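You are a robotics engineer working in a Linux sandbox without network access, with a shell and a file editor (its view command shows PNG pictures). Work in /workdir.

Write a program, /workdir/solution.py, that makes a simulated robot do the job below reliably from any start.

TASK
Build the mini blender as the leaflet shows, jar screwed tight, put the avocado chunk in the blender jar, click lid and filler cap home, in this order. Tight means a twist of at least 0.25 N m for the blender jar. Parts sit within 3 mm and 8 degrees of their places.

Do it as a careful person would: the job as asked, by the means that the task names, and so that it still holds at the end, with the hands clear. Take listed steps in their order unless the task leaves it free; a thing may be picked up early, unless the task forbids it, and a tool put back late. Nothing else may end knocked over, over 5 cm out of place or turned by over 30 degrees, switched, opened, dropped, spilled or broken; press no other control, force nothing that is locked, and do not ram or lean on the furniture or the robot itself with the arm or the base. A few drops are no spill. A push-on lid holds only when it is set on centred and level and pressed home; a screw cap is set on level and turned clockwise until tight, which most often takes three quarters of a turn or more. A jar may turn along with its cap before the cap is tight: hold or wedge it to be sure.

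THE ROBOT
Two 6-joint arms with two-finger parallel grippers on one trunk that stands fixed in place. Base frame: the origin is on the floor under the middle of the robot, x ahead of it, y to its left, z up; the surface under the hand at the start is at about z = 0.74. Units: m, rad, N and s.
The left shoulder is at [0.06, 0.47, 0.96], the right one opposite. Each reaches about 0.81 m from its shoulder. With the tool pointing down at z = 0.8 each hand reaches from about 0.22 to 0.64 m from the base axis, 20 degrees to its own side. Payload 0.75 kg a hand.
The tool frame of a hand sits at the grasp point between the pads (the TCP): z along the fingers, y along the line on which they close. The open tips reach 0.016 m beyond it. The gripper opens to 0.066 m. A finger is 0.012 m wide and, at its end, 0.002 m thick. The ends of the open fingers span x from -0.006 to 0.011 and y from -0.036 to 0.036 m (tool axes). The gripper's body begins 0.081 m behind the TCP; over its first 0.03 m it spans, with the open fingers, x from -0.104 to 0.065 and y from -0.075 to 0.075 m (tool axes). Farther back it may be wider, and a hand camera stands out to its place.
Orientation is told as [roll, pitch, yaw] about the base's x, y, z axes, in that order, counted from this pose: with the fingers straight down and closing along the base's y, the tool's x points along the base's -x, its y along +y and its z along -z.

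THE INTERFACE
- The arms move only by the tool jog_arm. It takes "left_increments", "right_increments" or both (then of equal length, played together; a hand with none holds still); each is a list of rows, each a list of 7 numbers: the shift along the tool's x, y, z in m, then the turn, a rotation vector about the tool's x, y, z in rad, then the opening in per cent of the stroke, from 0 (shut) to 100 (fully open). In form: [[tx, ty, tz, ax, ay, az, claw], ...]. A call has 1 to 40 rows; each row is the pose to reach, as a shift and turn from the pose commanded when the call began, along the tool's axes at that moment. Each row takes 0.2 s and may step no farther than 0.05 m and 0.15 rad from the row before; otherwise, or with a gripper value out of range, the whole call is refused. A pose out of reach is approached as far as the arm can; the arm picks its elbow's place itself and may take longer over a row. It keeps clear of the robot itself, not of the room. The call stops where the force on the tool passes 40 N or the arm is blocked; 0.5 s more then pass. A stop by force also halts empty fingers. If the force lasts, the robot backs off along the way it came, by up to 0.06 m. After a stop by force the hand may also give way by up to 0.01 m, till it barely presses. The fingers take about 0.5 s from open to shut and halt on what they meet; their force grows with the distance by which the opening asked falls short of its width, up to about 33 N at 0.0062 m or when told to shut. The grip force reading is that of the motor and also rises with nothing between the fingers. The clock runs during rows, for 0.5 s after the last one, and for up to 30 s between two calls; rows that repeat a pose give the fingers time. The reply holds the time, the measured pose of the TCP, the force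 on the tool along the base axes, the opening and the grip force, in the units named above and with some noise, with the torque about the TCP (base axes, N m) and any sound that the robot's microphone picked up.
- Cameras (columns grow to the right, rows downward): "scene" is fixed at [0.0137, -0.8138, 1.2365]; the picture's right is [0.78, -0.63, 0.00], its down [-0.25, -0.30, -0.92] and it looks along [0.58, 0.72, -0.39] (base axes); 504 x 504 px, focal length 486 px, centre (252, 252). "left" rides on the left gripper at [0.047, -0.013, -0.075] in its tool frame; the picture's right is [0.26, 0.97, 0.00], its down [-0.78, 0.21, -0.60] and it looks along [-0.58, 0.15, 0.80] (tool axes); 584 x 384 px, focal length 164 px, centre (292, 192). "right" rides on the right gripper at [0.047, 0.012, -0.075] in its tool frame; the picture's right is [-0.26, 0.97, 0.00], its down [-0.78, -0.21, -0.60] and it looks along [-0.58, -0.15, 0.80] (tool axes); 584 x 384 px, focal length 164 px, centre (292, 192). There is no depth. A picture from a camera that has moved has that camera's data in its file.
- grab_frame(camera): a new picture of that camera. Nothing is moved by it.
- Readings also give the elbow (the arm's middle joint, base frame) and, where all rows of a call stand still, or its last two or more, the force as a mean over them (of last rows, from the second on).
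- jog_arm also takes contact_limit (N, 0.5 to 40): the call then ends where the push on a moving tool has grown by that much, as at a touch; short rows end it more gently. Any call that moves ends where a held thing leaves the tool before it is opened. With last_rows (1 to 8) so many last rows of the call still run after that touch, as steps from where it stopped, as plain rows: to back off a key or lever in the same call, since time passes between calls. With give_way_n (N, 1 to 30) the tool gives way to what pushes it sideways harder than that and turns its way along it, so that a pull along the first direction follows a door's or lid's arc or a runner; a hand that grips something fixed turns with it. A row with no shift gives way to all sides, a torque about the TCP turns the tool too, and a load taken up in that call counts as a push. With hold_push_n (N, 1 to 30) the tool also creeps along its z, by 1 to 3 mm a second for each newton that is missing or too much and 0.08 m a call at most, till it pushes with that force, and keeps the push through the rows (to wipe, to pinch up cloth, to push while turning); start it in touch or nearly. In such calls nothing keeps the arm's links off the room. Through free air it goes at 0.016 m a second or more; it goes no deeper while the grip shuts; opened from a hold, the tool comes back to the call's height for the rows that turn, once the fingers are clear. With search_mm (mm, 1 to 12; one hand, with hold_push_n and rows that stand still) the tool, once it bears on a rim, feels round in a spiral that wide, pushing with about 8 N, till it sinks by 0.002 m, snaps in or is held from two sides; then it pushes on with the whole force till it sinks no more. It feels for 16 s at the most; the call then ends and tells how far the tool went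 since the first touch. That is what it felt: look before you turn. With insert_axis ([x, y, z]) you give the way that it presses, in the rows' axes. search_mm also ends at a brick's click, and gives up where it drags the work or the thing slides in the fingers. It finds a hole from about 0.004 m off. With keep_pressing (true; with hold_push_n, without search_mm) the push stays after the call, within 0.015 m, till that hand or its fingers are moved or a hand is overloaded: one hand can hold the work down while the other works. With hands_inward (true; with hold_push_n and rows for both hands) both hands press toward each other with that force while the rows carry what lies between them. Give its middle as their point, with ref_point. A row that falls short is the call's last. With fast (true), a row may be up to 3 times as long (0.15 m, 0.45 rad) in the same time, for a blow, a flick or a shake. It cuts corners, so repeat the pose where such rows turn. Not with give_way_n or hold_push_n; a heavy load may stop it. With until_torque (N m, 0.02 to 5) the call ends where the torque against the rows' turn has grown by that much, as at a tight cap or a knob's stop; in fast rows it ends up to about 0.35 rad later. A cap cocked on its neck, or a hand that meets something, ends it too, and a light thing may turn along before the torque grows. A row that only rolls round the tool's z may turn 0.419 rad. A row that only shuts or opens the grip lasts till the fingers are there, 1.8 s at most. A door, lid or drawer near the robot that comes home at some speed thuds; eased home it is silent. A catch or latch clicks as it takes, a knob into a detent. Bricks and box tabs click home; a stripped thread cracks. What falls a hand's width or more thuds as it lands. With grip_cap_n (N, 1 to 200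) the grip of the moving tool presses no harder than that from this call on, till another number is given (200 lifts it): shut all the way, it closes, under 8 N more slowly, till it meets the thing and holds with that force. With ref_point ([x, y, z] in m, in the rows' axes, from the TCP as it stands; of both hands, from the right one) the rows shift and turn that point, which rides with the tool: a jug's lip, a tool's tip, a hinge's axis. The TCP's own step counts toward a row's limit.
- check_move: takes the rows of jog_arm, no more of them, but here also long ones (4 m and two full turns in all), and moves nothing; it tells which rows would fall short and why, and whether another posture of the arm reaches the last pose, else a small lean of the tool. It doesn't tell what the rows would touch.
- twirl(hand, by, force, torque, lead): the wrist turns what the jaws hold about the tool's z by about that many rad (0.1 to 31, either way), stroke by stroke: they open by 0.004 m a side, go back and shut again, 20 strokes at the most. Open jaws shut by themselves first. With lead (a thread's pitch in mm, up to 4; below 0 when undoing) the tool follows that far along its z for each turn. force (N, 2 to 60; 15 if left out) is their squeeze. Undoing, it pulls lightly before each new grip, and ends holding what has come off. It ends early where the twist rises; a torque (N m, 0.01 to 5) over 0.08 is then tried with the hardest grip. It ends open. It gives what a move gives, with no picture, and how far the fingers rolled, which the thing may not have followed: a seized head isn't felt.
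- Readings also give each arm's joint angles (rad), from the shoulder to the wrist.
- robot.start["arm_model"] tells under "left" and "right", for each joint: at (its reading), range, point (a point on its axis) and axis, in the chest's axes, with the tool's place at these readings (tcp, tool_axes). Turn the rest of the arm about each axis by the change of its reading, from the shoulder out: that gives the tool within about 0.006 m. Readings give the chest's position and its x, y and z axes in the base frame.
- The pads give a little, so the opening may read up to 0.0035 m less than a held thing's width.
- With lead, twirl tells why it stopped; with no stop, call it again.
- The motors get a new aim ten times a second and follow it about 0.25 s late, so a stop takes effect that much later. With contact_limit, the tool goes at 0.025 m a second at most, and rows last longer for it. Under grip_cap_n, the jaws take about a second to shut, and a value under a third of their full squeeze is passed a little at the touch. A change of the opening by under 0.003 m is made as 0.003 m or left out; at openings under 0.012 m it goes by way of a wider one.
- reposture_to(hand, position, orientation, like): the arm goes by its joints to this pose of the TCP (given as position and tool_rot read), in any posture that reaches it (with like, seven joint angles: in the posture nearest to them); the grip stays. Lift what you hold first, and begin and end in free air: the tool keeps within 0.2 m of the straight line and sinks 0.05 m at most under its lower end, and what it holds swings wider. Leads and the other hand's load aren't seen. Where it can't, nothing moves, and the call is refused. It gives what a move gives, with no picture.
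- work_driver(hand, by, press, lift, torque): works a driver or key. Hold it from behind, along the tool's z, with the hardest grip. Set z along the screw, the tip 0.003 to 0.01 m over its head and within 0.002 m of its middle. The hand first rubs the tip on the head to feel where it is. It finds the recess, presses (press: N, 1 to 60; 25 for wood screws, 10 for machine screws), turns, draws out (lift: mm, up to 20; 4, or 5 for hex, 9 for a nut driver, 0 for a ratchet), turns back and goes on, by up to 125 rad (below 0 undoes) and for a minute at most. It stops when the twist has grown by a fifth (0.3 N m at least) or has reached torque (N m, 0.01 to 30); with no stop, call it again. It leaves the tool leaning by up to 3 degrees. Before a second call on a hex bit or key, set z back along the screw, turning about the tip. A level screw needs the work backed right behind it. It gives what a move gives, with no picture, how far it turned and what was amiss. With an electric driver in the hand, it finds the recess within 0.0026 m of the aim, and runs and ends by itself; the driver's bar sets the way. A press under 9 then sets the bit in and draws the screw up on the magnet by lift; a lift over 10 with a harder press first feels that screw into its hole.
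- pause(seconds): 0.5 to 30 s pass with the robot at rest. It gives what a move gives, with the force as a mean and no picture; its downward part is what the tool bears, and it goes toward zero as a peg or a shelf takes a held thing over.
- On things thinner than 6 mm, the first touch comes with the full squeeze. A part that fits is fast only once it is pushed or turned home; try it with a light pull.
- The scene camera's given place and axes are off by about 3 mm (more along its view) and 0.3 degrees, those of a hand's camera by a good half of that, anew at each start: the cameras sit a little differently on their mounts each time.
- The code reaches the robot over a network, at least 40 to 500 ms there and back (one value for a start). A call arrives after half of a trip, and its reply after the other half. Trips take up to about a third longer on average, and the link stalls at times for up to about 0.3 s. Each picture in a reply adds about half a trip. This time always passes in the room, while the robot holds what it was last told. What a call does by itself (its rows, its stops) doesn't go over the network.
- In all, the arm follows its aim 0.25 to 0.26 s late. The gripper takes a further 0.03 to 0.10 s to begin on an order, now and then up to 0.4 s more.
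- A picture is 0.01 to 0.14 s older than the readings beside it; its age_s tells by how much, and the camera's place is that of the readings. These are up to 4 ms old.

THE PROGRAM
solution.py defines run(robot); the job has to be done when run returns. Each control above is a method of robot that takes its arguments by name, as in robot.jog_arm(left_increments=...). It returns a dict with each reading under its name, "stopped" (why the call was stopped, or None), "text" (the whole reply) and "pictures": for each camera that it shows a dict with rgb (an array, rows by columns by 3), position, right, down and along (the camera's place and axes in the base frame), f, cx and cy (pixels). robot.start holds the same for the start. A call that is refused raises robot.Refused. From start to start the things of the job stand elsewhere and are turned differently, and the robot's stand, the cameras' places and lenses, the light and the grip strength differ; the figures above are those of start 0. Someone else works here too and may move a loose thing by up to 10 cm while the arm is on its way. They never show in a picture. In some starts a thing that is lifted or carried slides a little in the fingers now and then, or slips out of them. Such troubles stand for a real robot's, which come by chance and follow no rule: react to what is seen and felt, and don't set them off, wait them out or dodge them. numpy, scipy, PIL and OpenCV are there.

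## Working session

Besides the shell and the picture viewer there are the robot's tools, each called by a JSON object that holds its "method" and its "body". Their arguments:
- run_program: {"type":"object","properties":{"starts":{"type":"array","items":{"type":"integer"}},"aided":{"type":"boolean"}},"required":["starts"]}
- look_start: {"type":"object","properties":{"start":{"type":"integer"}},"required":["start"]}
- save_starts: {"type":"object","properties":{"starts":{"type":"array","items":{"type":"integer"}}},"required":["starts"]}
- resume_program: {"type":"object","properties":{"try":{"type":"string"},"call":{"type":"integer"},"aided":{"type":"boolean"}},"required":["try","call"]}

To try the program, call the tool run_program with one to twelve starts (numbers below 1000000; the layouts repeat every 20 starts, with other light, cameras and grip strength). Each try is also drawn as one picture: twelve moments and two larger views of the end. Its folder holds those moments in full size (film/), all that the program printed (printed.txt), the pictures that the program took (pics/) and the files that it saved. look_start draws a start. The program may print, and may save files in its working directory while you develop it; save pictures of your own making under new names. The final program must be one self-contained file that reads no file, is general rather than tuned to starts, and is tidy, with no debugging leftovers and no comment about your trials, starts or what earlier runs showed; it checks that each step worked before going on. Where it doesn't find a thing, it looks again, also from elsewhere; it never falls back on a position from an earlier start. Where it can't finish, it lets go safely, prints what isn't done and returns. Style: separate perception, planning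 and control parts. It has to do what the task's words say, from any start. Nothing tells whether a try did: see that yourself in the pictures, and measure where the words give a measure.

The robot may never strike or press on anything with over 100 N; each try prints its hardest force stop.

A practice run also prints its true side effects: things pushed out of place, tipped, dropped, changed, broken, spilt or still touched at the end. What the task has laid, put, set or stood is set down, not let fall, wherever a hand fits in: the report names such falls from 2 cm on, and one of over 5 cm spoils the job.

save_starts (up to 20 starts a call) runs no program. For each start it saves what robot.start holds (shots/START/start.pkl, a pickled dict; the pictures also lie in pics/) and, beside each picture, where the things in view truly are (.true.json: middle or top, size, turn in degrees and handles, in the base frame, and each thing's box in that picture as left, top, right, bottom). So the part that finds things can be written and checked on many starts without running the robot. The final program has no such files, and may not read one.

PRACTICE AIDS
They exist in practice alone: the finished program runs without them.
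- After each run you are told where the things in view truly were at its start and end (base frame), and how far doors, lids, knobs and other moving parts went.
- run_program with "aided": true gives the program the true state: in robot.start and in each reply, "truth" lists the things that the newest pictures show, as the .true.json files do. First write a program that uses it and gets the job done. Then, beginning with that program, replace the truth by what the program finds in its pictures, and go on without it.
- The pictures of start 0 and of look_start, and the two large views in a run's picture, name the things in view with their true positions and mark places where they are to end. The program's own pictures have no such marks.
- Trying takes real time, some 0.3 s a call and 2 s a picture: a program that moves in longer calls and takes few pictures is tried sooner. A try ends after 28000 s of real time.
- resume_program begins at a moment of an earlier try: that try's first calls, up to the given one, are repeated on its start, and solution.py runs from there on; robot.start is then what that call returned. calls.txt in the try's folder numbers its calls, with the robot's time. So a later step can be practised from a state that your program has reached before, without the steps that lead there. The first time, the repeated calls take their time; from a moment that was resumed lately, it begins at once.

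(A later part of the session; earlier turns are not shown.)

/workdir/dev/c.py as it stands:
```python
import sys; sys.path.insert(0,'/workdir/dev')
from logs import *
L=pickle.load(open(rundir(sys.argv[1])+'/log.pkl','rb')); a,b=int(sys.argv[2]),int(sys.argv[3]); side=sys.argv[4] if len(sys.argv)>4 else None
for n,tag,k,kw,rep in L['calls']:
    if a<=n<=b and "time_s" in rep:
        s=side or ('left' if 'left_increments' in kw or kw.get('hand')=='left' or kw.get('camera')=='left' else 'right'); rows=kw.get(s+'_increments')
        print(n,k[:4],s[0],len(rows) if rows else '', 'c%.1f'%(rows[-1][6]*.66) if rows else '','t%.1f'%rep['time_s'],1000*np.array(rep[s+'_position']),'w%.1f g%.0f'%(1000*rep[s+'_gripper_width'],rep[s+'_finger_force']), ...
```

```bash
cd /workdir; cat dev/x_log.py dev/build.py dev/n.sh dev/sv.py; python3 dev/build.py dev/x_log.py; ls runs | tail -12
```

```text
import pickle, time, traceback
np.set_printoptions(precision=1,suppress=True,linewidth=200)
NAMES={'drive coupling':COUPLING,'speed knob':KNOB,'jar collar':COLLAR,'spindle plate':PLATE,'sealing ring':RING,'blunt beater':BEATER,'jar lid':LID,'filler cap':CAP,'mini blender base':BASE,'blender jar':JAR,'avocado chunk':AVOCADO}
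TNAME={m:n for n,m in NAMES.items()}; MODELS={m.name:m for m in NAMES.values()}
LOG=dict(pics=[],calls=[],meas=[],cps=[]); TRUTH={}; TAG=['']; JOB=[None]; LINES=[]; SHIFT={}
_print=print
def note(*a): LINES.append('[%d] '%(JOB[0].robot.n if JOB[0] else 0)+' '.join(str(x) for x in a))
def print(*a): _print('[%d]'%(JOB[0].robot.n if JOB[0] else 0),*a); note('!!',*a)
def truth_of(rep): return {t['name']:t for t in rep.get('truth',[]) if 'centre' in t}
class Proxy:
    def __init__(s,robot,start=None,n=0): s._r=robot; s.start=start or robot.start; s.n=n; s.Refused=robot.Refused; TRUTH.update(truth_of(s.start)); TRUTH.update(truth_of(robot.start))
    def __getattr__(s,k):
        f=getattr(s._r,k)
        def g(**kw):
            s.n+=1; rep=f(**kw); new=truth_of(rep); j=JOB[0]
            for n,t in new.items():
                if n in NAMES and n in TRUTH and not(n=='mini blender base' and j.busy and j.busy.claw==0 and not j.hold) and not(j.hold and j.hold.part.model is NAMES[n]) and NAMES[n] not in j.bench.fitted and np.linalg.norm(np.subtract(t['centre'],TRUTH[n]['centre']))>0.004: note('MOVED',n,TRUTH[n]['centre'],'->',t['centre'],'yaw',TRUTH[n]['yaw'],t['yaw'],'tilt',t['tilt'])
            TRUTH.update(new)
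            LOG['calls'].append((s.n,TAG[0],k,kw,{a:b for a,b in rep.items() if a not in('pictures','truth')}))
            if rep.get('stopped'): note('stopped: %s'%str(rep['stopped'])[:150])
            for l in rep['text'].split('\n'):
                if 'heard' in l.lower(): note(l[:100])
            s.last=rep; return rep
        return g
def arm_state(a): return dict(chain=dict(a.chain.__dict__),mount=a.mount,trim=a.trim.copy(),aim=a.aim,claw=a.claw,clicks=a.clicks,reply={k:v for k,v in a.reply.items() if k not in('pictures','truth')})
def set_state(a,s):
    a.chain=copy.copy(a.chain); a.chain.__dict__.update(s['chain']); a.mount=s['mount']; a.trim=s['trim']; a.aim=s['aim']; a.claw=s['claw']; a.clicks=s['clicks']; a._read(s['reply'])
def bench_state(b): return dict(trays=b.trays,loose={m.name:p.copy() for m,p in b.loose.items()},fitted={m.name:p.copy() for m,p in b.fitted.items()})
def true_pose(m):
    n=TNAME[m]; b=JOB[0].bench
    if n not in TRUTH or not b.trays: return None
    t=TRUTH[n]; shift=SHIFT.setdefault(0,b.trays[0][:2,3]-TRUTH['blue drying tray']['centre'][:2]); z=t['centre'][2]-t['size'][2]/2; f=b.floor(np.array(t['centre']))
    return upright(*(shift+t['centre'][:2]),f if abs(z-f)<2*MM else z,(t['yaw']+90)*DEG)@frame((0.021*(m is BASE),-0.016*(m is JAR),0))
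def terr(m,P):
    T=true_pose(m)
    if T is None: return ''
    return 'err %s'%(1000*(P[:3,3]-T[:3,3]))+(' %.0f'%(wrap(yaw_of(P)-yaw_of(T),m.period)/DEG) if m.period else '')+' tilt %.0f/%s'%(lean_of(P)/DEG,TRUTH[TNAME[m]]['tilt'])
def wrapf(owner,name,after):
    f=owner[name] if isinstance(owner,dict) else getattr(owner,name)
    def g(*a,**k):
        r=f(*a,**k); after(r,*a,**k); return r
    owner.__setitem__(name,g) if isinstance(owner,dict) else setattr(owner,name,g)
def _look(p,a):
    d=dict(a.robot.last['pictures'][a.side]); d['rgb']=np.asarray(d['rgb'],np.uint8); j=JOB[0]; p.index=len(LOG['pics'])
    LOG['pics'].append(dict(n=a.robot.n,tag=TAG[0],side=a.side,data=d,arm=arm_state(a),truth=dict(TRUTH),bench=bench_state(j.bench),hold=j.hold and (j.hold.part.model.name,j.hold.grip.copy())))
wrapf(Arm,'look',_look); G=globals(); QUIET=[0]
wrapf(G,'calibrate',lambda r,*a: note('cal %.2f'%r[1]))
def _m(r,m,pose,pics,*a,**k):
    if k.get('reaches')==WIDE: note('see #%d'%pics[-1].index,m.name,'%.2f'%r[1],1000*twist_between(pose,r[0])[:3],terr(m,r[0]))
wrapf(G,'measure',_m)
wrapf(G,'candidates',lambda r,b,m,pics,c,rad: note('cand #%d'%(pics[-1].index if pics else -1),m.name,' '.join('%.2f'%s for _,s in r[:3]),terr(m,r[0][0]) if r else ''))
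_find=Job.find
def find(j,m): note('FIND',m.name); _find(j,m)
Job.find=find
def _h(r,h,*a,**k):
    if abs(h.slide[0])>1.1*MM or abs(h.slide[1])>1.1*DEG: note('slide #%d'%r.index,h.slide/(MM,DEG),'w%.1f'%(1000*r.width),terr(h.part.model,h.pose))
wrapf(Hold,'look',_h)
wrapf(G,'measure_pinched',lambda r,m,grip,pinch,p: note('pinched #%d %.2f'%(p.index,r[1]),twist_between(grip,r[0])/np.repeat((MM,DEG),3),terr(m,p.tool@r[0])))
wrapf(Job,'has_entered',lambda r,j: note('entered',r,1000*(j.hold.pose[:3,3]-j.hold.part.seat_pose(j.bench)[:3,3]),terr(j.hold.part.model,j.hold.pose)))
wrapf(G,'measure_stack',lambda r,b,m,pics,*a,**k: note('stack #%d'%pics[-1].index,m.name,'%.2f %.2f'%r[2:],1000*twist_between(b.loose[BASE],r[0])[:3],'on',1000*r[1][:3,3],terr(m,r[0]@r[1])))
wrapf(G,'greenness',lambda r,*a: note('green %.2f'%r))
wrapf(G,'work_place',lambda r,arms,b: r is None or note('place',1000*r[:3,3],'from',1000*b.loose[BASE][:3,3]))
def _p(r,arms,b,part,*a):
    note('plan',r[0].side,'tilt %.0f roll %.0f'%((np.pi-lean_of(r[1]))/DEG,wrap(yaw_of(r[1]@frame(axes=FINGERS_DOWN))-bearing(r[0],r[1][:3,3]))/DEG),'room %.0f'%(1000*b.room(carry(r[1],hand_points(part.opening,part.width)),[part.model]).min()),np.array(r[2:])/DEG)
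wrapf(G,'plan_fitting',_p); wrapf(G,'plan_filling',_p)
wrapf(Arm,'glide',lambda r,a,T,h,p=TIP: note('glide',1000*(carry(a.pose,p)-carry(T,p)),'F%.0f w%.1f'%(a.force[2],1000*a.width)))
wrapf(Arm,'press',lambda r,a,f: f==5 or note('press %d z %.1f F%.0f'%(f,1000*(carry(a.pose,TIP)[2]-TABLE_Z),a.force[2])))
wrapf(Arm,'haul',lambda r,a,T: note('haul err',1000*twist_between(T,a.pose)[:3]))
_tw=Arm.twist.fget; TW=[]
Arm.twist=property(lambda a:(TW.append(round(float(_tw(a)),2)),TW[-1])[1])
wrapf(Job,'tighten',lambda r,j: note('twists',len(TW),TW[-8:],'max early',max(TW[:-6] or [0])))
_attempt=Job.attempt
def attempt(j,name,step):
    TAG[0]=name.split()[-1] if name[0]=='F' else name.split()[0]; note('=====',name,'t=%.0f'%max(a.reply['time_s'] for a in j.arms))
    LOG['cps'].append(dict(name=name,n=j.robot.n,arms=[arm_state(a) for a in j.arms],bench=bench_state(j.bench),busy=j.busy and j.busy.side,truth=dict(TRUTH)))
    return _attempt(j,name,step)
Job.attempt=attempt
RESUME=None; HOOKS=[]
def run(robot):
    if RESUME:
        L=pickle.load(open('/workdir/runs/%s/log.pkl'%RESUME[0],'rb')); c=[c for c in L['cps'] if c['n']==RESUME[1]][0]; TRUTH.update(c['truth'])
        j=JOB[0]=Job(Proxy(robot,L['start'],c['n'])); TRUTH.update(c['truth'])
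        for a,s in zip(j.arms,c['arms']): set_state(a,s)
        b=j.bench; b.trays=c['bench']['trays']; b.loose={MODELS[k]:p for k,p in c['bench']['loose'].items()}; b.fitted={MODELS[k]:p for k,p in c['bench']['fitted'].items()}
        j.busy=next((a for a in j.arms if a.side==c['busy']),None); steps=j.steps(); k=[n for n,_ in steps].index(c['name']); j.steps=lambda: steps[k:k+(RESUME[2] if len(RESUME)>2 else 99)]
    else: j=JOB[0]=Job(Proxy(robot))
    t0=time.process_time()
    try: j.work()
    except Exception: _print(traceback.format_exc()[-700:])
    finally:
        note('cpu %.0f'%(time.process_time()-t0)); LOG['start']=j.robot.start; pickle.dump(LOG,open('log.pkl','wb')); open('notes.txt','w').write('\n'.join(LINES)+'\n')
import sys,glob
parts=sorted(glob.glob('/workdir/src/[a-y]_*.py'))
txt=''.join(open(p).read() for p in parts)
open('/workdir/dev/lib.py','w').write(txt)
if len(sys.argv)>1:
    extra=''.join('\n\n'+open(p).read() for p in sys.argv[1:] if p!='final')
    open('/workdir/solution.py','w').write(txt+extra)
#!/bin/bash
# n.sh RUN FROM TO [grep -v pattern]
awk -v a=$2 -v b=$3 '{n=substr($1,2)+0} n>=a&&n<=b' runs/$1/notes.txt | grep -v "${4:-XXXX}" | sed 's/  */ /g; s/\[ /[/g' | cut -c1-135
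from logs import *
NAMES={'drive coupling':COUPLING,'speed knob':KNOB,'jar collar':COLLAR,'spindle plate':PLATE,'sealing ring':RING,'blunt beater':BEATER,'jar lid':LID,'filler cap':CAP,'mini blender base':BASE,'blender jar':JAR,'avocado chunk':AVOCADO}
TNAME={m:n for n,m in NAMES.items()}; MODELS={m.name:m for m in NAMES.values()}
def true_pose(m,truth,b):
    n=TNAME[m]
    if n not in truth: return None
    t=truth[n]; shift=b.trays[0][:2,3]-truth['blue drying tray']['centre'][:2]; z=t['centre'][2]-t['size'][2]/2; f=b.floor(np.array(t['centre']))
    return upright(*(shift+t['centre'][:2]),f if abs(z-f)<2*MM else z,(t['yaw']+90)*DEG)@frame((0.021*(m is BASE),-0.016*(m is JAR),0))
def survey(run):
    """calibrated pictures of a run, and a bench with the trays"""
    L,pics=load(run); c=[c for c in L['cps'] if c['bench']['trays']][0]; b=Bench(c['bench']['trays']); r=R(); r.start=L['start']; arms=[]
    for h,s in zip(('left','right'),c['arms']):
        a=Arm(r,h); a.chain=copy.copy(a.chain); a.chain.__dict__.update(s['chain']); a.mount=s['mount']; arms.append(a)
    for p in pics: p.arm=arms[p.arm.side=='right']; p.hide_hand()
    return L,pics,arms,b
RUNS=['025_start1','025_start3','027_start6','028_start9','028_start10','032_start2','032_start4','032_start7','032_start18','024_start0']
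030_start2
031_start2
032_start18
032_start2
032_start4
032_start7
033_start21
033_start23
033_start25
033_start28
033_start31
033_start33
```

{"method": "run_program", "body": {"starts": [28,12,14,15], "aided": true}}

```text
start 28: the program ran to its end; ended at 1858 s after 538 calls; force stops 0; side effects: none; picture: runs/034_start28/film.png
truly, at the start (base frame, m): jar collar middle [0.4, 0.097, 0.762], turned -30.0 degrees; spindle plate middle [0.495, 0.202, 0.758], turned -70.0 degrees; sealing ring middle [0.487, 0.095, 0.748], turned -90.0 degrees; drive coupling middle [0.32, 0.087, 0.751], turned -90.0 degrees; speed knob middle [0.425, 0.277, 0.748], turned -78.0 degrees; blunt beater middle [0.296, 0.298, 0.748], turned 85.0 degrees; blender jar middle [0.48, -0.333, 0.799], turned -90.0 degrees; avocado chunk middle [0.345, -0.247, 0.757], turned 115.0 degrees; blender jar top [0.48, -0.348, 0.759], turned 90.0 degrees; jar lid middle [0.385, -0.353, 0.755], turned -90.0 degrees; filler cap middle [0.305, -0.363, 0.754], turned -90.0 degrees; mini blender base middle [0.445, -0.078, 0.782], turned -90.0 degrees; pink drying tray middle [0.405, -0.303, 0.746], turned -90.0 degrees; blue drying tray middle [0.405, 0.147, 0.747], turned -90.0 degrees; yellow t-shirt middle [0.621, 0.183, 0.771], its own corners (two of the hem, then the upper outer ends) [[0.701, 0.187, 0.741], [0.629, 0.179, 0.741], [0.573, 0.281, 0.741], [0.677, 0.106, 0.741]], the middle of its top edge [0.538, 0.206, 0.746], 21% lying open; hair towel middle [0.602, -0.561, 0.761], its own corners [[0.678, -0.485, 0.743], [0.61, -0.542, 0.743], [0.463, -0.507, 0.778], [0.566, -0.684, 0.746]], 28% lying open
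truly, at the end (base frame, m): jar collar middle [0.4, 0.097, 0.762], turned -30.0 degrees; spindle plate middle [0.495, 0.202, 0.758], turned -70.0 degrees; sealing ring middle [0.487, 0.095, 0.748], turned -90.0 degrees; drive coupling middle [0.32, 0.087, 0.751], turned -90.0 degrees; speed knob middle [0.425, 0.277, 0.748], turned -78.0 degrees; blunt beater middle [0.296, 0.298, 0.748], turned 85.0 degrees; blender jar middle [0.516, -0.232, 0.773], turned -27.0 degrees; avocado chunk middle [0.345, -0.247, 0.757], turned 115.0 degrees; blender jar top [0.515, -0.275, 0.772], turned 153.0 degrees; jar lid middle [0.385, -0.353, 0.755], turned -90.0 degrees; filler cap middle [0.305, -0.363, 0.754], turned -90.0 degrees; pink drying tray middle [0.405, -0.303, 0.746], turned -90.0 degrees; hair towel middle [0.602, -0.561, 0.761], its own corners [[0.678, -0.485, 0.743], [0.61, -0.542, 0.743], [0.463, -0.507, 0.778], [0.566, -0.684, 0.746]], 28% lying open; blue drying tray middle [0.405, 0.147, 0.747], turned -90.0 degrees; brush cushion middle [0.483, -0.797, 0.746], turned -5.0 degrees
[174] Look over the table: the blender jar is not to be found.
[355] Look over the table: the blender jar is not to be found.
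[534] Look over the table: the blender jar is not to be found.
[538] Not done: Look over the table; Fit the drive coupling; Fit the speed knob; Fit the jar collar; Fit the spindle plate; Fit the sealing ring; Fit the beater; Fit the blender jar; Screw the jar tight; Put the avocado chunk in; Fit the jar lid; Fit the filler cap.

start 12: the program ran to its end; ended at 1018 s after 629 calls; force stops 0; side effects: none; picture: runs/034_start12/film.png
truly, at the start (base frame, m): jar collar middle [0.4, 0.097, 0.762], turned -30.0 degrees; spindle plate middle [0.495, 0.202, 0.758], turned -70.0 degrees; sealing ring middle [0.487, 0.095, 0.748], turned -90.0 degrees; drive coupling middle [0.32, 0.087, 0.751], turned -90.0 degrees; speed knob middle [0.291, 0.164, 0.752], turned 153.0 degrees; blunt beater middle [0.387, 0.298, 0.748], turned 79.0 degrees; blender jar middle [0.468, -0.306, 0.799], turned -83.0 degrees; avocado chunk middle [0.324, -0.238, 0.757], turned 122.0 degrees; blender jar top [0.47, -0.321, 0.759], turned 97.0 degrees; jar lid middle [0.376, -0.338, 0.755], turned -83.0 degrees; filler cap middle [0.298, -0.358, 0.754], turned -83.0 degrees; mini blender base middle [0.445, -0.078, 0.782], turned -90.0 degrees; blue drying tray middle [0.405, 0.147, 0.747], turned -90.0 degrees; yellow t-shirt middle [0.621, 0.183, 0.771], its own corners (two of the hem, then the upper outer ends) [[0.701, 0.187, 0.741], [0.629, 0.179, 0.741], [0.573, 0.281, 0.741], [0.677, 0.106, 0.741]], the middle of its top edge [0.538, 0.206, 0.746], 21% lying open; pink drying tray middle [0.39, -0.286, 0.746], turned -83.0 degrees
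truly, at the end (base frame, m): jar collar middle [0.356, -0.033, 0.829], turned -91.0 degrees; spindle plate middle [0.357, -0.033, 0.84], turned -98.0 degrees; sealing ring middle [0.356, -0.033, 0.835], turned -103.0 degrees; speed knob middle [0.277, -0.032, 0.774], turned -89.0 degrees; blunt beater middle [0.357, -0.033, 0.853], turned 51.0 degrees; blender jar middle [0.368, -0.024, 0.893], turned -144.0 degrees; avocado chunk middle [0.357, -0.024, 0.875], turned 79.0 degrees; blender jar top [0.356, -0.033, 0.853], turned 36.0 degrees; jar lid middle [0.356, -0.033, 0.953], turned -53.0 degrees; filler cap middle [0.356, -0.033, 0.968], turned -53.0 degrees; pink drying tray middle [0.39, -0.287, 0.746], turned -83.0 degrees; hair towel middle [0.602, -0.561, 0.761], its own corners [[0.678, -0.485, 0.743], [0.61, -0.542, 0.743], [0.463, -0.507, 0.778], [0.566, -0.684, 0.746]], 28% lying open; blue drying tray middle [0.405, 0.147, 0.747], turned -90.0 degrees; brush cushion middle [0.483, -0.797, 0.746], turned -5.0 degrees
[629] The job is done.

start 14: the program ran to its end; ended at 959 s after 630 calls; force stops 0; side effects: none; picture: runs/034_start14/film.png
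truly, at the start (base frame, m): jar collar middle [0.45, 0.247, 0.762], turned -30.0 degrees; spindle plate middle [0.545, 0.352, 0.758], turned -70.0 degrees; sealing ring middle [0.537, 0.245, 0.748], turned -90.0 degrees; drive coupling middle [0.37, 0.237, 0.751], turned -90.0 degrees; speed knob middle [0.47, 0.342, 0.753], turned -171.0 degrees; blunt beater middle [0.351, 0.444, 0.748], turned -51.0 degrees; blender jar middle [0.529, -0.16, 0.799], turned -89.0 degrees; avocado chunk middle [0.393, -0.075, 0.757], turned 116.0 degrees; blender jar top [0.529, -0.175, 0.759], turned 91.0 degrees; jar lid middle [0.434, -0.181, 0.755], turned -89.0 degrees; filler cap middle [0.354, -0.192, 0.754], turned -89.0 degrees; mini blender base middle [0.495, 0.072, 0.782], turned -90.0 degrees; blue drying tray middle [0.455, 0.297, 0.747], turned -90.0 degrees; pink drying tray middle [0.453, -0.131, 0.746], turned -89.0 degrees
truly, at the end (base frame, m): jar collar middle [0.367, 0.056, 0.829], turned -90.0 degrees; spindle plate middle [0.367, 0.055, 0.84], turned -114.0 degrees; sealing ring middle [0.367, 0.056, 0.835], turned -120.0 degrees; speed knob middle [0.288, 0.054, 0.774], turned -90.0 degrees; blunt beater middle [0.367, 0.055, 0.853], turned -104.0 degrees; blender jar middle [0.372, 0.042, 0.893], turned 108.0 degrees; avocado chunk middle [0.371, 0.065, 0.874], turned -113.0 degrees; blender jar top [0.367, 0.056, 0.853], turned -72.0 degrees; jar lid middle [0.367, 0.056, 0.953], turned -59.0 degrees; filler cap middle [0.367, 0.056, 0.968], turned -43.0 degrees; blue drying tray middle [0.455, 0.298, 0.747], turned -90.0 degrees; brush cushion middle [0.533, -0.647, 0.746], turned -5.0 degrees; hair towel middle [0.652, -0.411, 0.761], its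 own corners [[0.728, -0.335, 0.743], [0.66, -0.392, 0.743], [0.513, -0.357, 0.778], [0.616, -0.534, 0.746]], 28% lying open; yellow t-shirt middle [0.671, 0.333, 0.771], its own corners (two of the hem, then the upper outer ends) [[0.751, 0.337, 0.741], [0.679, 0.329, 0.741], [0.623, 0.431, 0.741], [0.727, 0.256, 0.741]], the middle of its top edge [0.588, 0.357, 0.746], 21% lying open; pink drying tray middle [0.454, -0.131, 0.746], turned -89.0 degrees
[630] The job is done.

start 15: the program ran to its end; ended at 1108 s after 666 calls; force stops 0; side effects: none; picture: runs/034_start15/film.png
truly, at the start (base frame, m): jar collar middle [0.45, 0.147, 0.762], turned -30.0 degrees; spindle plate middle [0.545, 0.252, 0.758], turned -70.0 degrees; sealing ring middle [0.537, 0.145, 0.748], turned -90.0 degrees; drive coupling middle [0.37, 0.137, 0.751], turned -90.0 degrees; speed knob middle [0.342, 0.35, 0.748], turned -87.0 degrees; blunt beater middle [0.297, 0.265, 0.748], turned 175.0 degrees; blender jar middle [0.514, -0.261, 0.799], turned -90.0 degrees; avocado chunk middle [0.38, -0.175, 0.757], turned 115.0 degrees; blender jar top [0.514, -0.276, 0.759], turned 90.0 degrees; jar lid middle [0.419, -0.281, 0.755], turned -90.0 degrees; filler cap middle [0.339, -0.291, 0.754], turned -90.0 degrees; blue drying tray middle [0.455, 0.197, 0.747], turned -90.0 degrees; mini blender base middle [0.495, -0.028, 0.782], turned -90.0 degrees; pink drying tray middle [0.44, -0.231, 0.746], turned -90.0 degrees; yellow t-shirt middle [0.671, 0.233, 0.772], its own corners (two of the hem, then the upper outer ends) [[0.751, 0.237, 0.741], [0.679, 0.229, 0.741], [0.623, 0.331, 0.741], [0.727, 0.156, 0.741]], the middle of its top edge [0.588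, 0.256, 0.746], 21% lying open
truly, at the end (base frame, m): jar collar middle [0.365, -0.018, 0.829], turned -91.0 degrees; spindle plate middle [0.365, -0.019, 0.84], turned -104.0 degrees; sealing ring middle [0.365, -0.018, 0.835], turned -127.0 degrees; speed knob middle [0.286, -0.018, 0.774], turned -92.0 degrees; blunt beater middle [0.365, -0.018, 0.853], turned 132.0 degrees; blender jar middle [0.379, -0.013, 0.893], turned -159.0 degrees; avocado chunk middle [0.365, -0.019, 0.875], turned 77.0 degrees; blender jar top [0.365, -0.018, 0.853], turned 21.0 degrees; jar lid middle [0.365, -0.018, 0.953], turned -60.0 degrees; filler cap middle [0.365, -0.018, 0.968], turned -61.0 degrees; pink drying tray middle [0.44, -0.231, 0.746], turned -90.0 degrees; blue drying tray middle [0.455, 0.197, 0.747], turned -90.0 degrees; hair towel middle [0.652, -0.511, 0.761], its own corners [[0.728, -0.435, 0.743], [0.66, -0.492, 0.743], [0.513, -0.457, 0.778], [0.616, -0.634, 0.746]], 28% lying open; brush cushion middle [0.533, -0.747, 0.746], turned -5.0 degrees
[486] Put the avocado chunk in: it slipped out of the fingers.
[666] The job is done.
```

```bash
cd /workdir; dev/n.sh 034_start28 0 100; echo; dev/n.sh 034_start15 440 560 'glide\|press'; cat dev/logs.py
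```

```text
[0] ===== Look over the table t=0
[25] MOVED blender jar [0.48, -0.333, 0.799] -> [0.487, -0.231, 0.783] yaw -90.0 -89.0 tilt 55
[26] MOVED blender jar [0.487, -0.231, 0.783] -> [0.496, -0.231, 0.782] yaw -89.0 -68.0 tilt 57
[27] MOVED blender jar [0.496, -0.231, 0.782] -> [0.516, -0.232, 0.773] yaw -68.0 -27.0 tilt 77
[39] cal 0.14
[39] cal 0.83
[39] cal 0.88
[39] cand #12 blender base 0.65 0.11 0.09 err [2.1 -0.1 -0.6] -0 tilt 0/0
[39] cand #15 blender jar 0.20 0.16 0.10 err [-47.4 -108.9 26.4] -63 tilt 0/77
[39] cand #15 jar lid 0.83 0.24 0.22 err [2.1 -0.2 -0.3] tilt 1/0
[39] cand #15 filler cap 0.96 0.36 err [2.4 -0.3 -0.5] tilt 0/0
[39] cand #15 avocado chunk 0.60 err [1.6 -0.9 -1. ] -3 tilt 0/0
[39] cand #8 jar collar 0.75 0.37 0.36 err [0.1 -0.4 -0.7] 0 tilt 0/0
[39] cand #8 sealing ring 0.99 0.34 0.13 err [0.2 0.3 0.5] tilt 0/0
[39] cand #8 drive coupling 0.97 0.30 0.15 err [0.1 -1. 0.8] tilt 0/0
[39] cand #8 spindle plate 0.94 0.31 err [-0.4 0.3 1.2] tilt 0/0
[39] cand #8 speed knob 0.91 0.39 0.38 err [-1.1 0.2 1.2] 1 tilt 0/0
[39] cand #8 beater 0.58 0.25 0.23 err [-2. -0.4 0.5] -0 tilt 0/0
[39] FIND blender jar
[49] cand #18 jar lid 0.87 0.18 0.11 err [2.3 -0.2 0.2] tilt 0/0
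[49] cand #18 filler cap 0.91 0.37 0.28 err [2.4 -0.3 0. ] tilt 0/0
[49] cand #18 avocado chunk 0.67 0.37 0.29 err [2.5 -0.6 -0.5] -12 tilt 0/0
[49] cand #18 blender jar 0.11 0.10 0.08 err [-102.8 48.3 26.2] -61 tilt 0/77
[59] cand #21 jar lid 0.86 0.22 0.15 err [2.1 -0.3 -0.4] tilt 0/0
[59] cand #21 filler cap 0.34 0.28 0.16 err [191.1 146.9 -0.1] tilt 0/0
[59] cand #21 avocado chunk 0.42 0.35 0.15 err [153.1 32.3 -0.1] 6 tilt 0/0
[59] cand #21 blender jar 0.12 0.11 0.03 err [-7.1 -36.1 26.7] -21 tilt 0/77
[69] cand #24 jar lid 0.89 0.14 0.10 err [1.9 -0.2 0.1] tilt 0/0
[69] cand #24 filler cap 0.98 0.58 0.55 err [2.5 -0.5 -0.4] tilt 0/0
[69] cand #24 avocado chunk 0.69 0.27 0.09 err [2.1 -0.8 -0.8] -11 tilt 0/0
[69] cand #24 blender jar 0.13 0.07 0.05 err [-146.7 67.3 22.1] -145 tilt 0/77
[79] cand #27 jar lid 0.22 0.18 0.14 err [9.7 -8.3 -0. ] tilt 0/0
[79] cand #27 filler cap 0.05 0.03 0.03 err [227.2 -149.9 -4.5] tilt 0/0
[79] cand #27 blender jar 0.12 0.11 0.10 err [-104.5 -157.5 26.4] 4 tilt 0/77
[90] cand #30 jar lid 0.21 0.12 0.11 err [132.8 144.2 -0.2] tilt 0/0
[90] cand #30 avocado chunk 0.34 err [158.9 55.6 0.2] -65 tilt 0/0
[90] cand #30 blender jar 0.15 0.05 err [-12.4 221.2 21.8] -124 tilt 0/77
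[100] cand #33 jar lid 0.62 0.21 0.13 err [-2.3 -3.3 -0.2] tilt 0/0
[100] cand #33 filler cap 1.00 1.00 0.99 err [1.7 -0.4 -0.1] tilt 0/0
[100] cand #33 avocado chunk 0.04 err [13.6 -186.1 -4.5] 73 tilt 0/0
[100] cand #33 blender jar 0.09 0.08 0.07 err [-212.4 -159.1 26.3] -81 tilt 0/77

[466] stack #57 blender jar 0.57 0.51 [1.2 -0. 0.7] on [0.5 0.1 98.1] err [1.6 1.3 1.9] -0 tilt 1/0
[466] twists 35 [0.03, 0.03, 0.04, 0.03, 0.22, 0.34, 0.49, 0.63] max early 0.05
[466] ===== Put the avocado chunk in t=788
[466] plan right tilt 0 roll 50 room 11 []
[471] see #58 avocado chunk 0.66 [0.2 0.6 0.1] err [-0.5 1.8 -0.8] -18 tilt 0/0
[485] stopped: stopped in row 6 (right hand): the held thing left the tool; the commanded pose is now the measured one
[486] !! Put the avocado chunk in: it slipped out of the fingers.
[489] FIND avocado chunk
[503] cand #62 jar lid 0.92 0.17 0.15 err [-0.4 1.4 0.6] tilt 0/0
[503] cand #62 filler cap 0.85 0.61 0.59 err [-0.4 1.9 0.1] tilt 0/0
[503] cand #62 avocado chunk 0.77 err [-0.5 0.7 -0.4] -2 tilt 0/0
[509] cand #64 avocado chunk 0.71 0.27 0.27 err [-0.3 0.7 -0.2] 0 tilt 0/0
[509] plan right tilt 0 roll 60 room 11 []
[512] see #65 avocado chunk 0.56 [0. 0.3 -0.1] err [-0.3 1. -0.2] -13 tilt 0/0
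[531] stack #67 blender jar 0.53 0.38 [-0.5 -0.2 -0.7] on [-0.4 -0.1 98. ] err [0.5 0.5 1.2] 1 tilt 0/0
[546] MOVED avocado chunk [0.365, -0.019, 0.925] -> [0.365, -0.018, 0.875] yaw 73.0 76.0 tilt 2
[551] stack #68 blender jar 0.52 0.45 [0.2 0. 0.4] on [0. -0. 98.1] err [1. 0.6 1.6] 1 tilt 0/0
[551] green 0.98
[551] ===== Fit the jar lid t=935
[551] plan right tilt 6 roll 0 room 12 [30.]
[555] see #69 jar lid 0.88 [0.2 0.1 0.2] err [-0.2 1.4 0.8] tilt 0/0
import sys; sys.path.insert(0,'/workdir/dev')
from lib import *; from viz import *
import pickle,glob,copy
np.set_printoptions(precision=1,suppress=True,linewidth=220)
class R: pass
def rundir(r):
    r=str(r); return sorted(glob.glob('/workdir/runs/'+(r if '_' in r else r.zfill(3)+'_*')))[0]
def load(run):
    L=pickle.load(open(rundir(run)+'/log.pkl','rb')); r=R(); r.start=L['start']; A={h:Arm(r,h) for h in('left','right')}; pics=[]
    for i,e in enumerate(L['pics']):
        a=copy.copy(A[e['side']]); s=e['arm']; a.chain=copy.copy(a.chain); a.chain.__dict__.update(s['chain']); a.mount=s['mount']; a._read(s['reply'])
        p=Picture(e['data'],a); p.tag=e['tag']; p.n=e['n']; p.truth=e['truth']; p.index=i; p.raw=e['data']['rgb']; pics.append(p)
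    return L,pics
def crop(p,box=(172,92,412,292),size=480,gamma=0.6):
    im=(255*(p.raw/255.)**gamma).astype(np.uint8)[box[1]:box[3],box[0]:box[2]]; k=size/im.shape[1]
    return cv2.resize(im,None,fx=k,fy=k,interpolation=cv2.INTER_CUBIC)
if __name__=='__main__':
    L,pics=load(sys.argv[1])
    if len(sys.argv)==2: print([(p.index,p.n,p.tag) for p in pics if p.tag!='survey'])
    else:
        idx=[int(i) for i in sys.argv[2].split(',')]; box=eval(sys.argv[3]) if len(sys.argv)>3 else (172,112,412,322)
        tile([crop(pics[i],box,500 if len(idx)>4 else 700) for i in idx],cols=3 if len(idx)>4 else 2,labels=['%d %s'%(pics[i].index,pics[i].tag) for i in idx])
```

View /workdir/runs/034_start28/film.png

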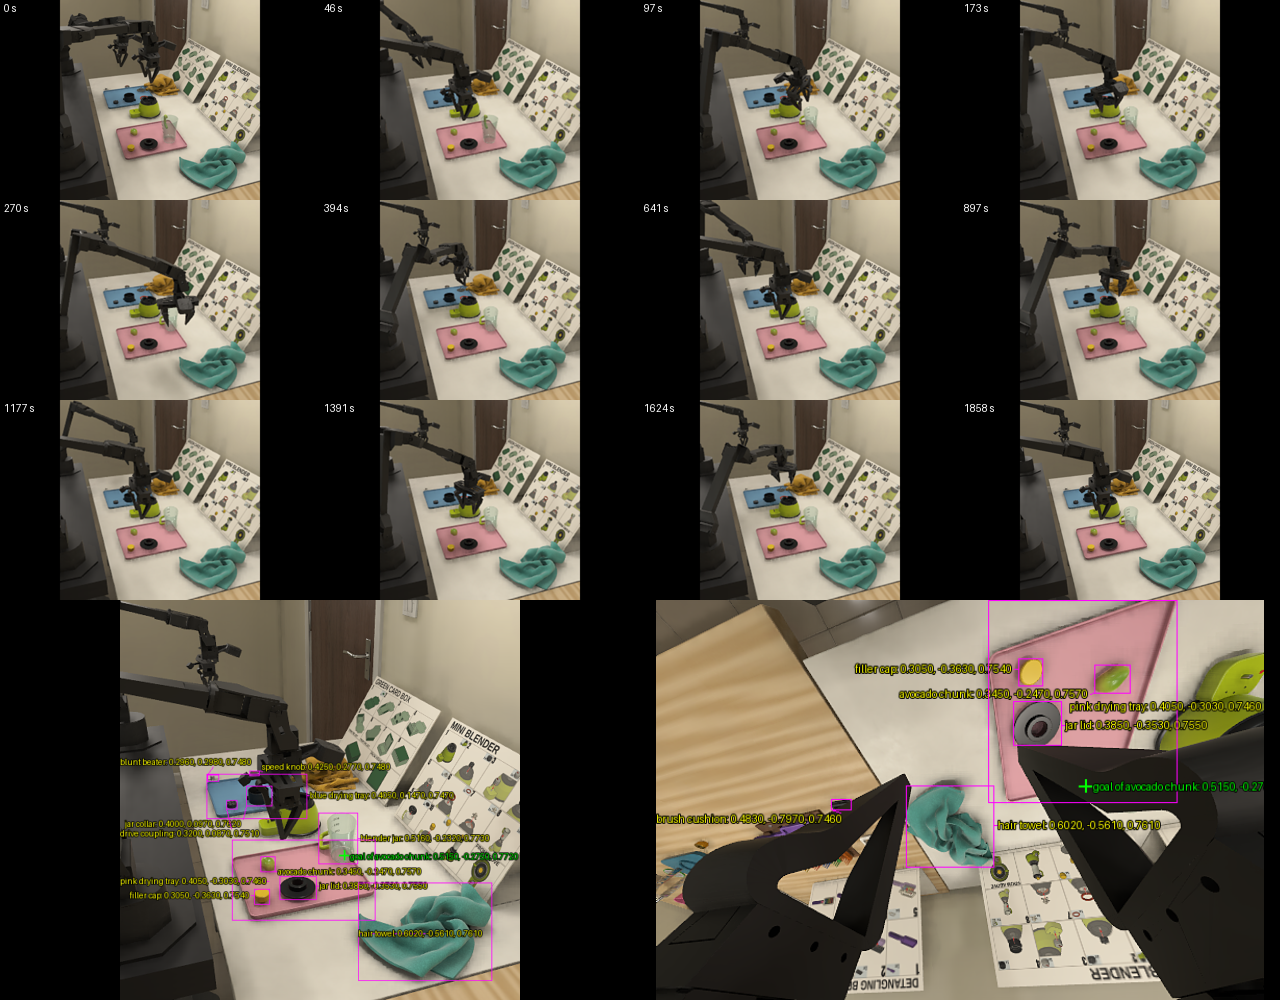

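```bash
cd /workdir; python3 dev/c.py 034_start28 18 30; echo; python3 dev/c.py 033_start28 18 30; dev/n.sh 033_start28 0 39 | head -8; ls runs/034_start28/film | head -20; python3 dev/logs.py 034_start28 9,10,11,12 "(92,0,492,384)"
```

```text
19 jog_ l 35 c66.0 t54.5 [348.7 243.3 900.1] w66.0 g0 [-3.  2. -1.] 
21 jog_ l 5 c66.0 t56.8 [348.7 243.4 950.1] w66.0 g0 [-1. -1. -2.] 
22 jog_ l 32 c66.0 t64.0 [330.5 470.4 980. ] w66.0 g0 [ 2. -0. -0.] 
23 jog_ r 12 c66.0 t67.3 [ 443.7 -292.1  930.6] w66.0 g0 [-4. -2.  0.] 
25 jog_ r 14 c66.0 t71.4 [ 474.5 -342.1  900. ] w66.0 g0 [ 3.  1. -0.] 
27 jog_ r 29 c66.0 t78.5 [ 383.8 -191.   940.3] w66.0 g0 [-2. -2. -0.] 
29 jog_ r 36 c66.0 t87.1 [ 323.9 -290.4  899.9] w66.0 g0 [3. 2. 0.] 

19 jog_ l 35 c66.0 t54.5 [348.2 243.4 900. ] w66.0 g0 [-2.  2. -1.] 
21 jog_ l 5 c66.0 t56.8 [348.1 243.9 949.9] w66.0 g0 [-1. -0. -2.] 
22 jog_ l 32 c66.0 t64.0 [329.9 470.2 979.9] w66.0 g0 [ 2.  0. -0.] 
23 jog_ r 12 c66.0 t67.3 [ 443.9 -292.2  930.3] w66.0 g0 [-4. -1. -1.] 
25 jog_ r 14 c66.0 t71.4 [ 474.2 -341.2  899.6] w66.0 g0 [ 4.  2. -1.] 
27 jog_ r 29 c66.0 t78.5 [ 384.1 -190.7  940.2] w66.0 g0 [-3. -2. -1.] 
29 jog_ r 35 c66.0 t86.8 [ 323.3 -291.3  900.7] w66.0 g0 [ 1.  2. -1.] 
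[0] ===== Look over the table t=0
[39] cal 0.14
[39] cal 0.84
[39] cal 0.90
[39] cand #12 blender base 0.66 0.12 0.09 err [2. -0. -0.5] -0 tilt 0/0
[39] cand #15 blender jar 0.73 0.15 0.13 err [2.5 0.9 -0.2] -0 tilt 0/0
[39] cand #15 jar lid 0.84 0.24 0.15 err [2.2 -0.1 -0.2] tilt 1/0
[39] cand #15 filler cap 0.95 0.35 err [2.6 -0.2 -0.4] tilt 0/0
00_0s.png
01_46s.png
02_97s.png
03_173s.png
04_270s.png
05_394s.png
06_641s.png
07_897s.png
08_1177s.png
09_1391s.png
10_1624s.png
11_1858s.png
```

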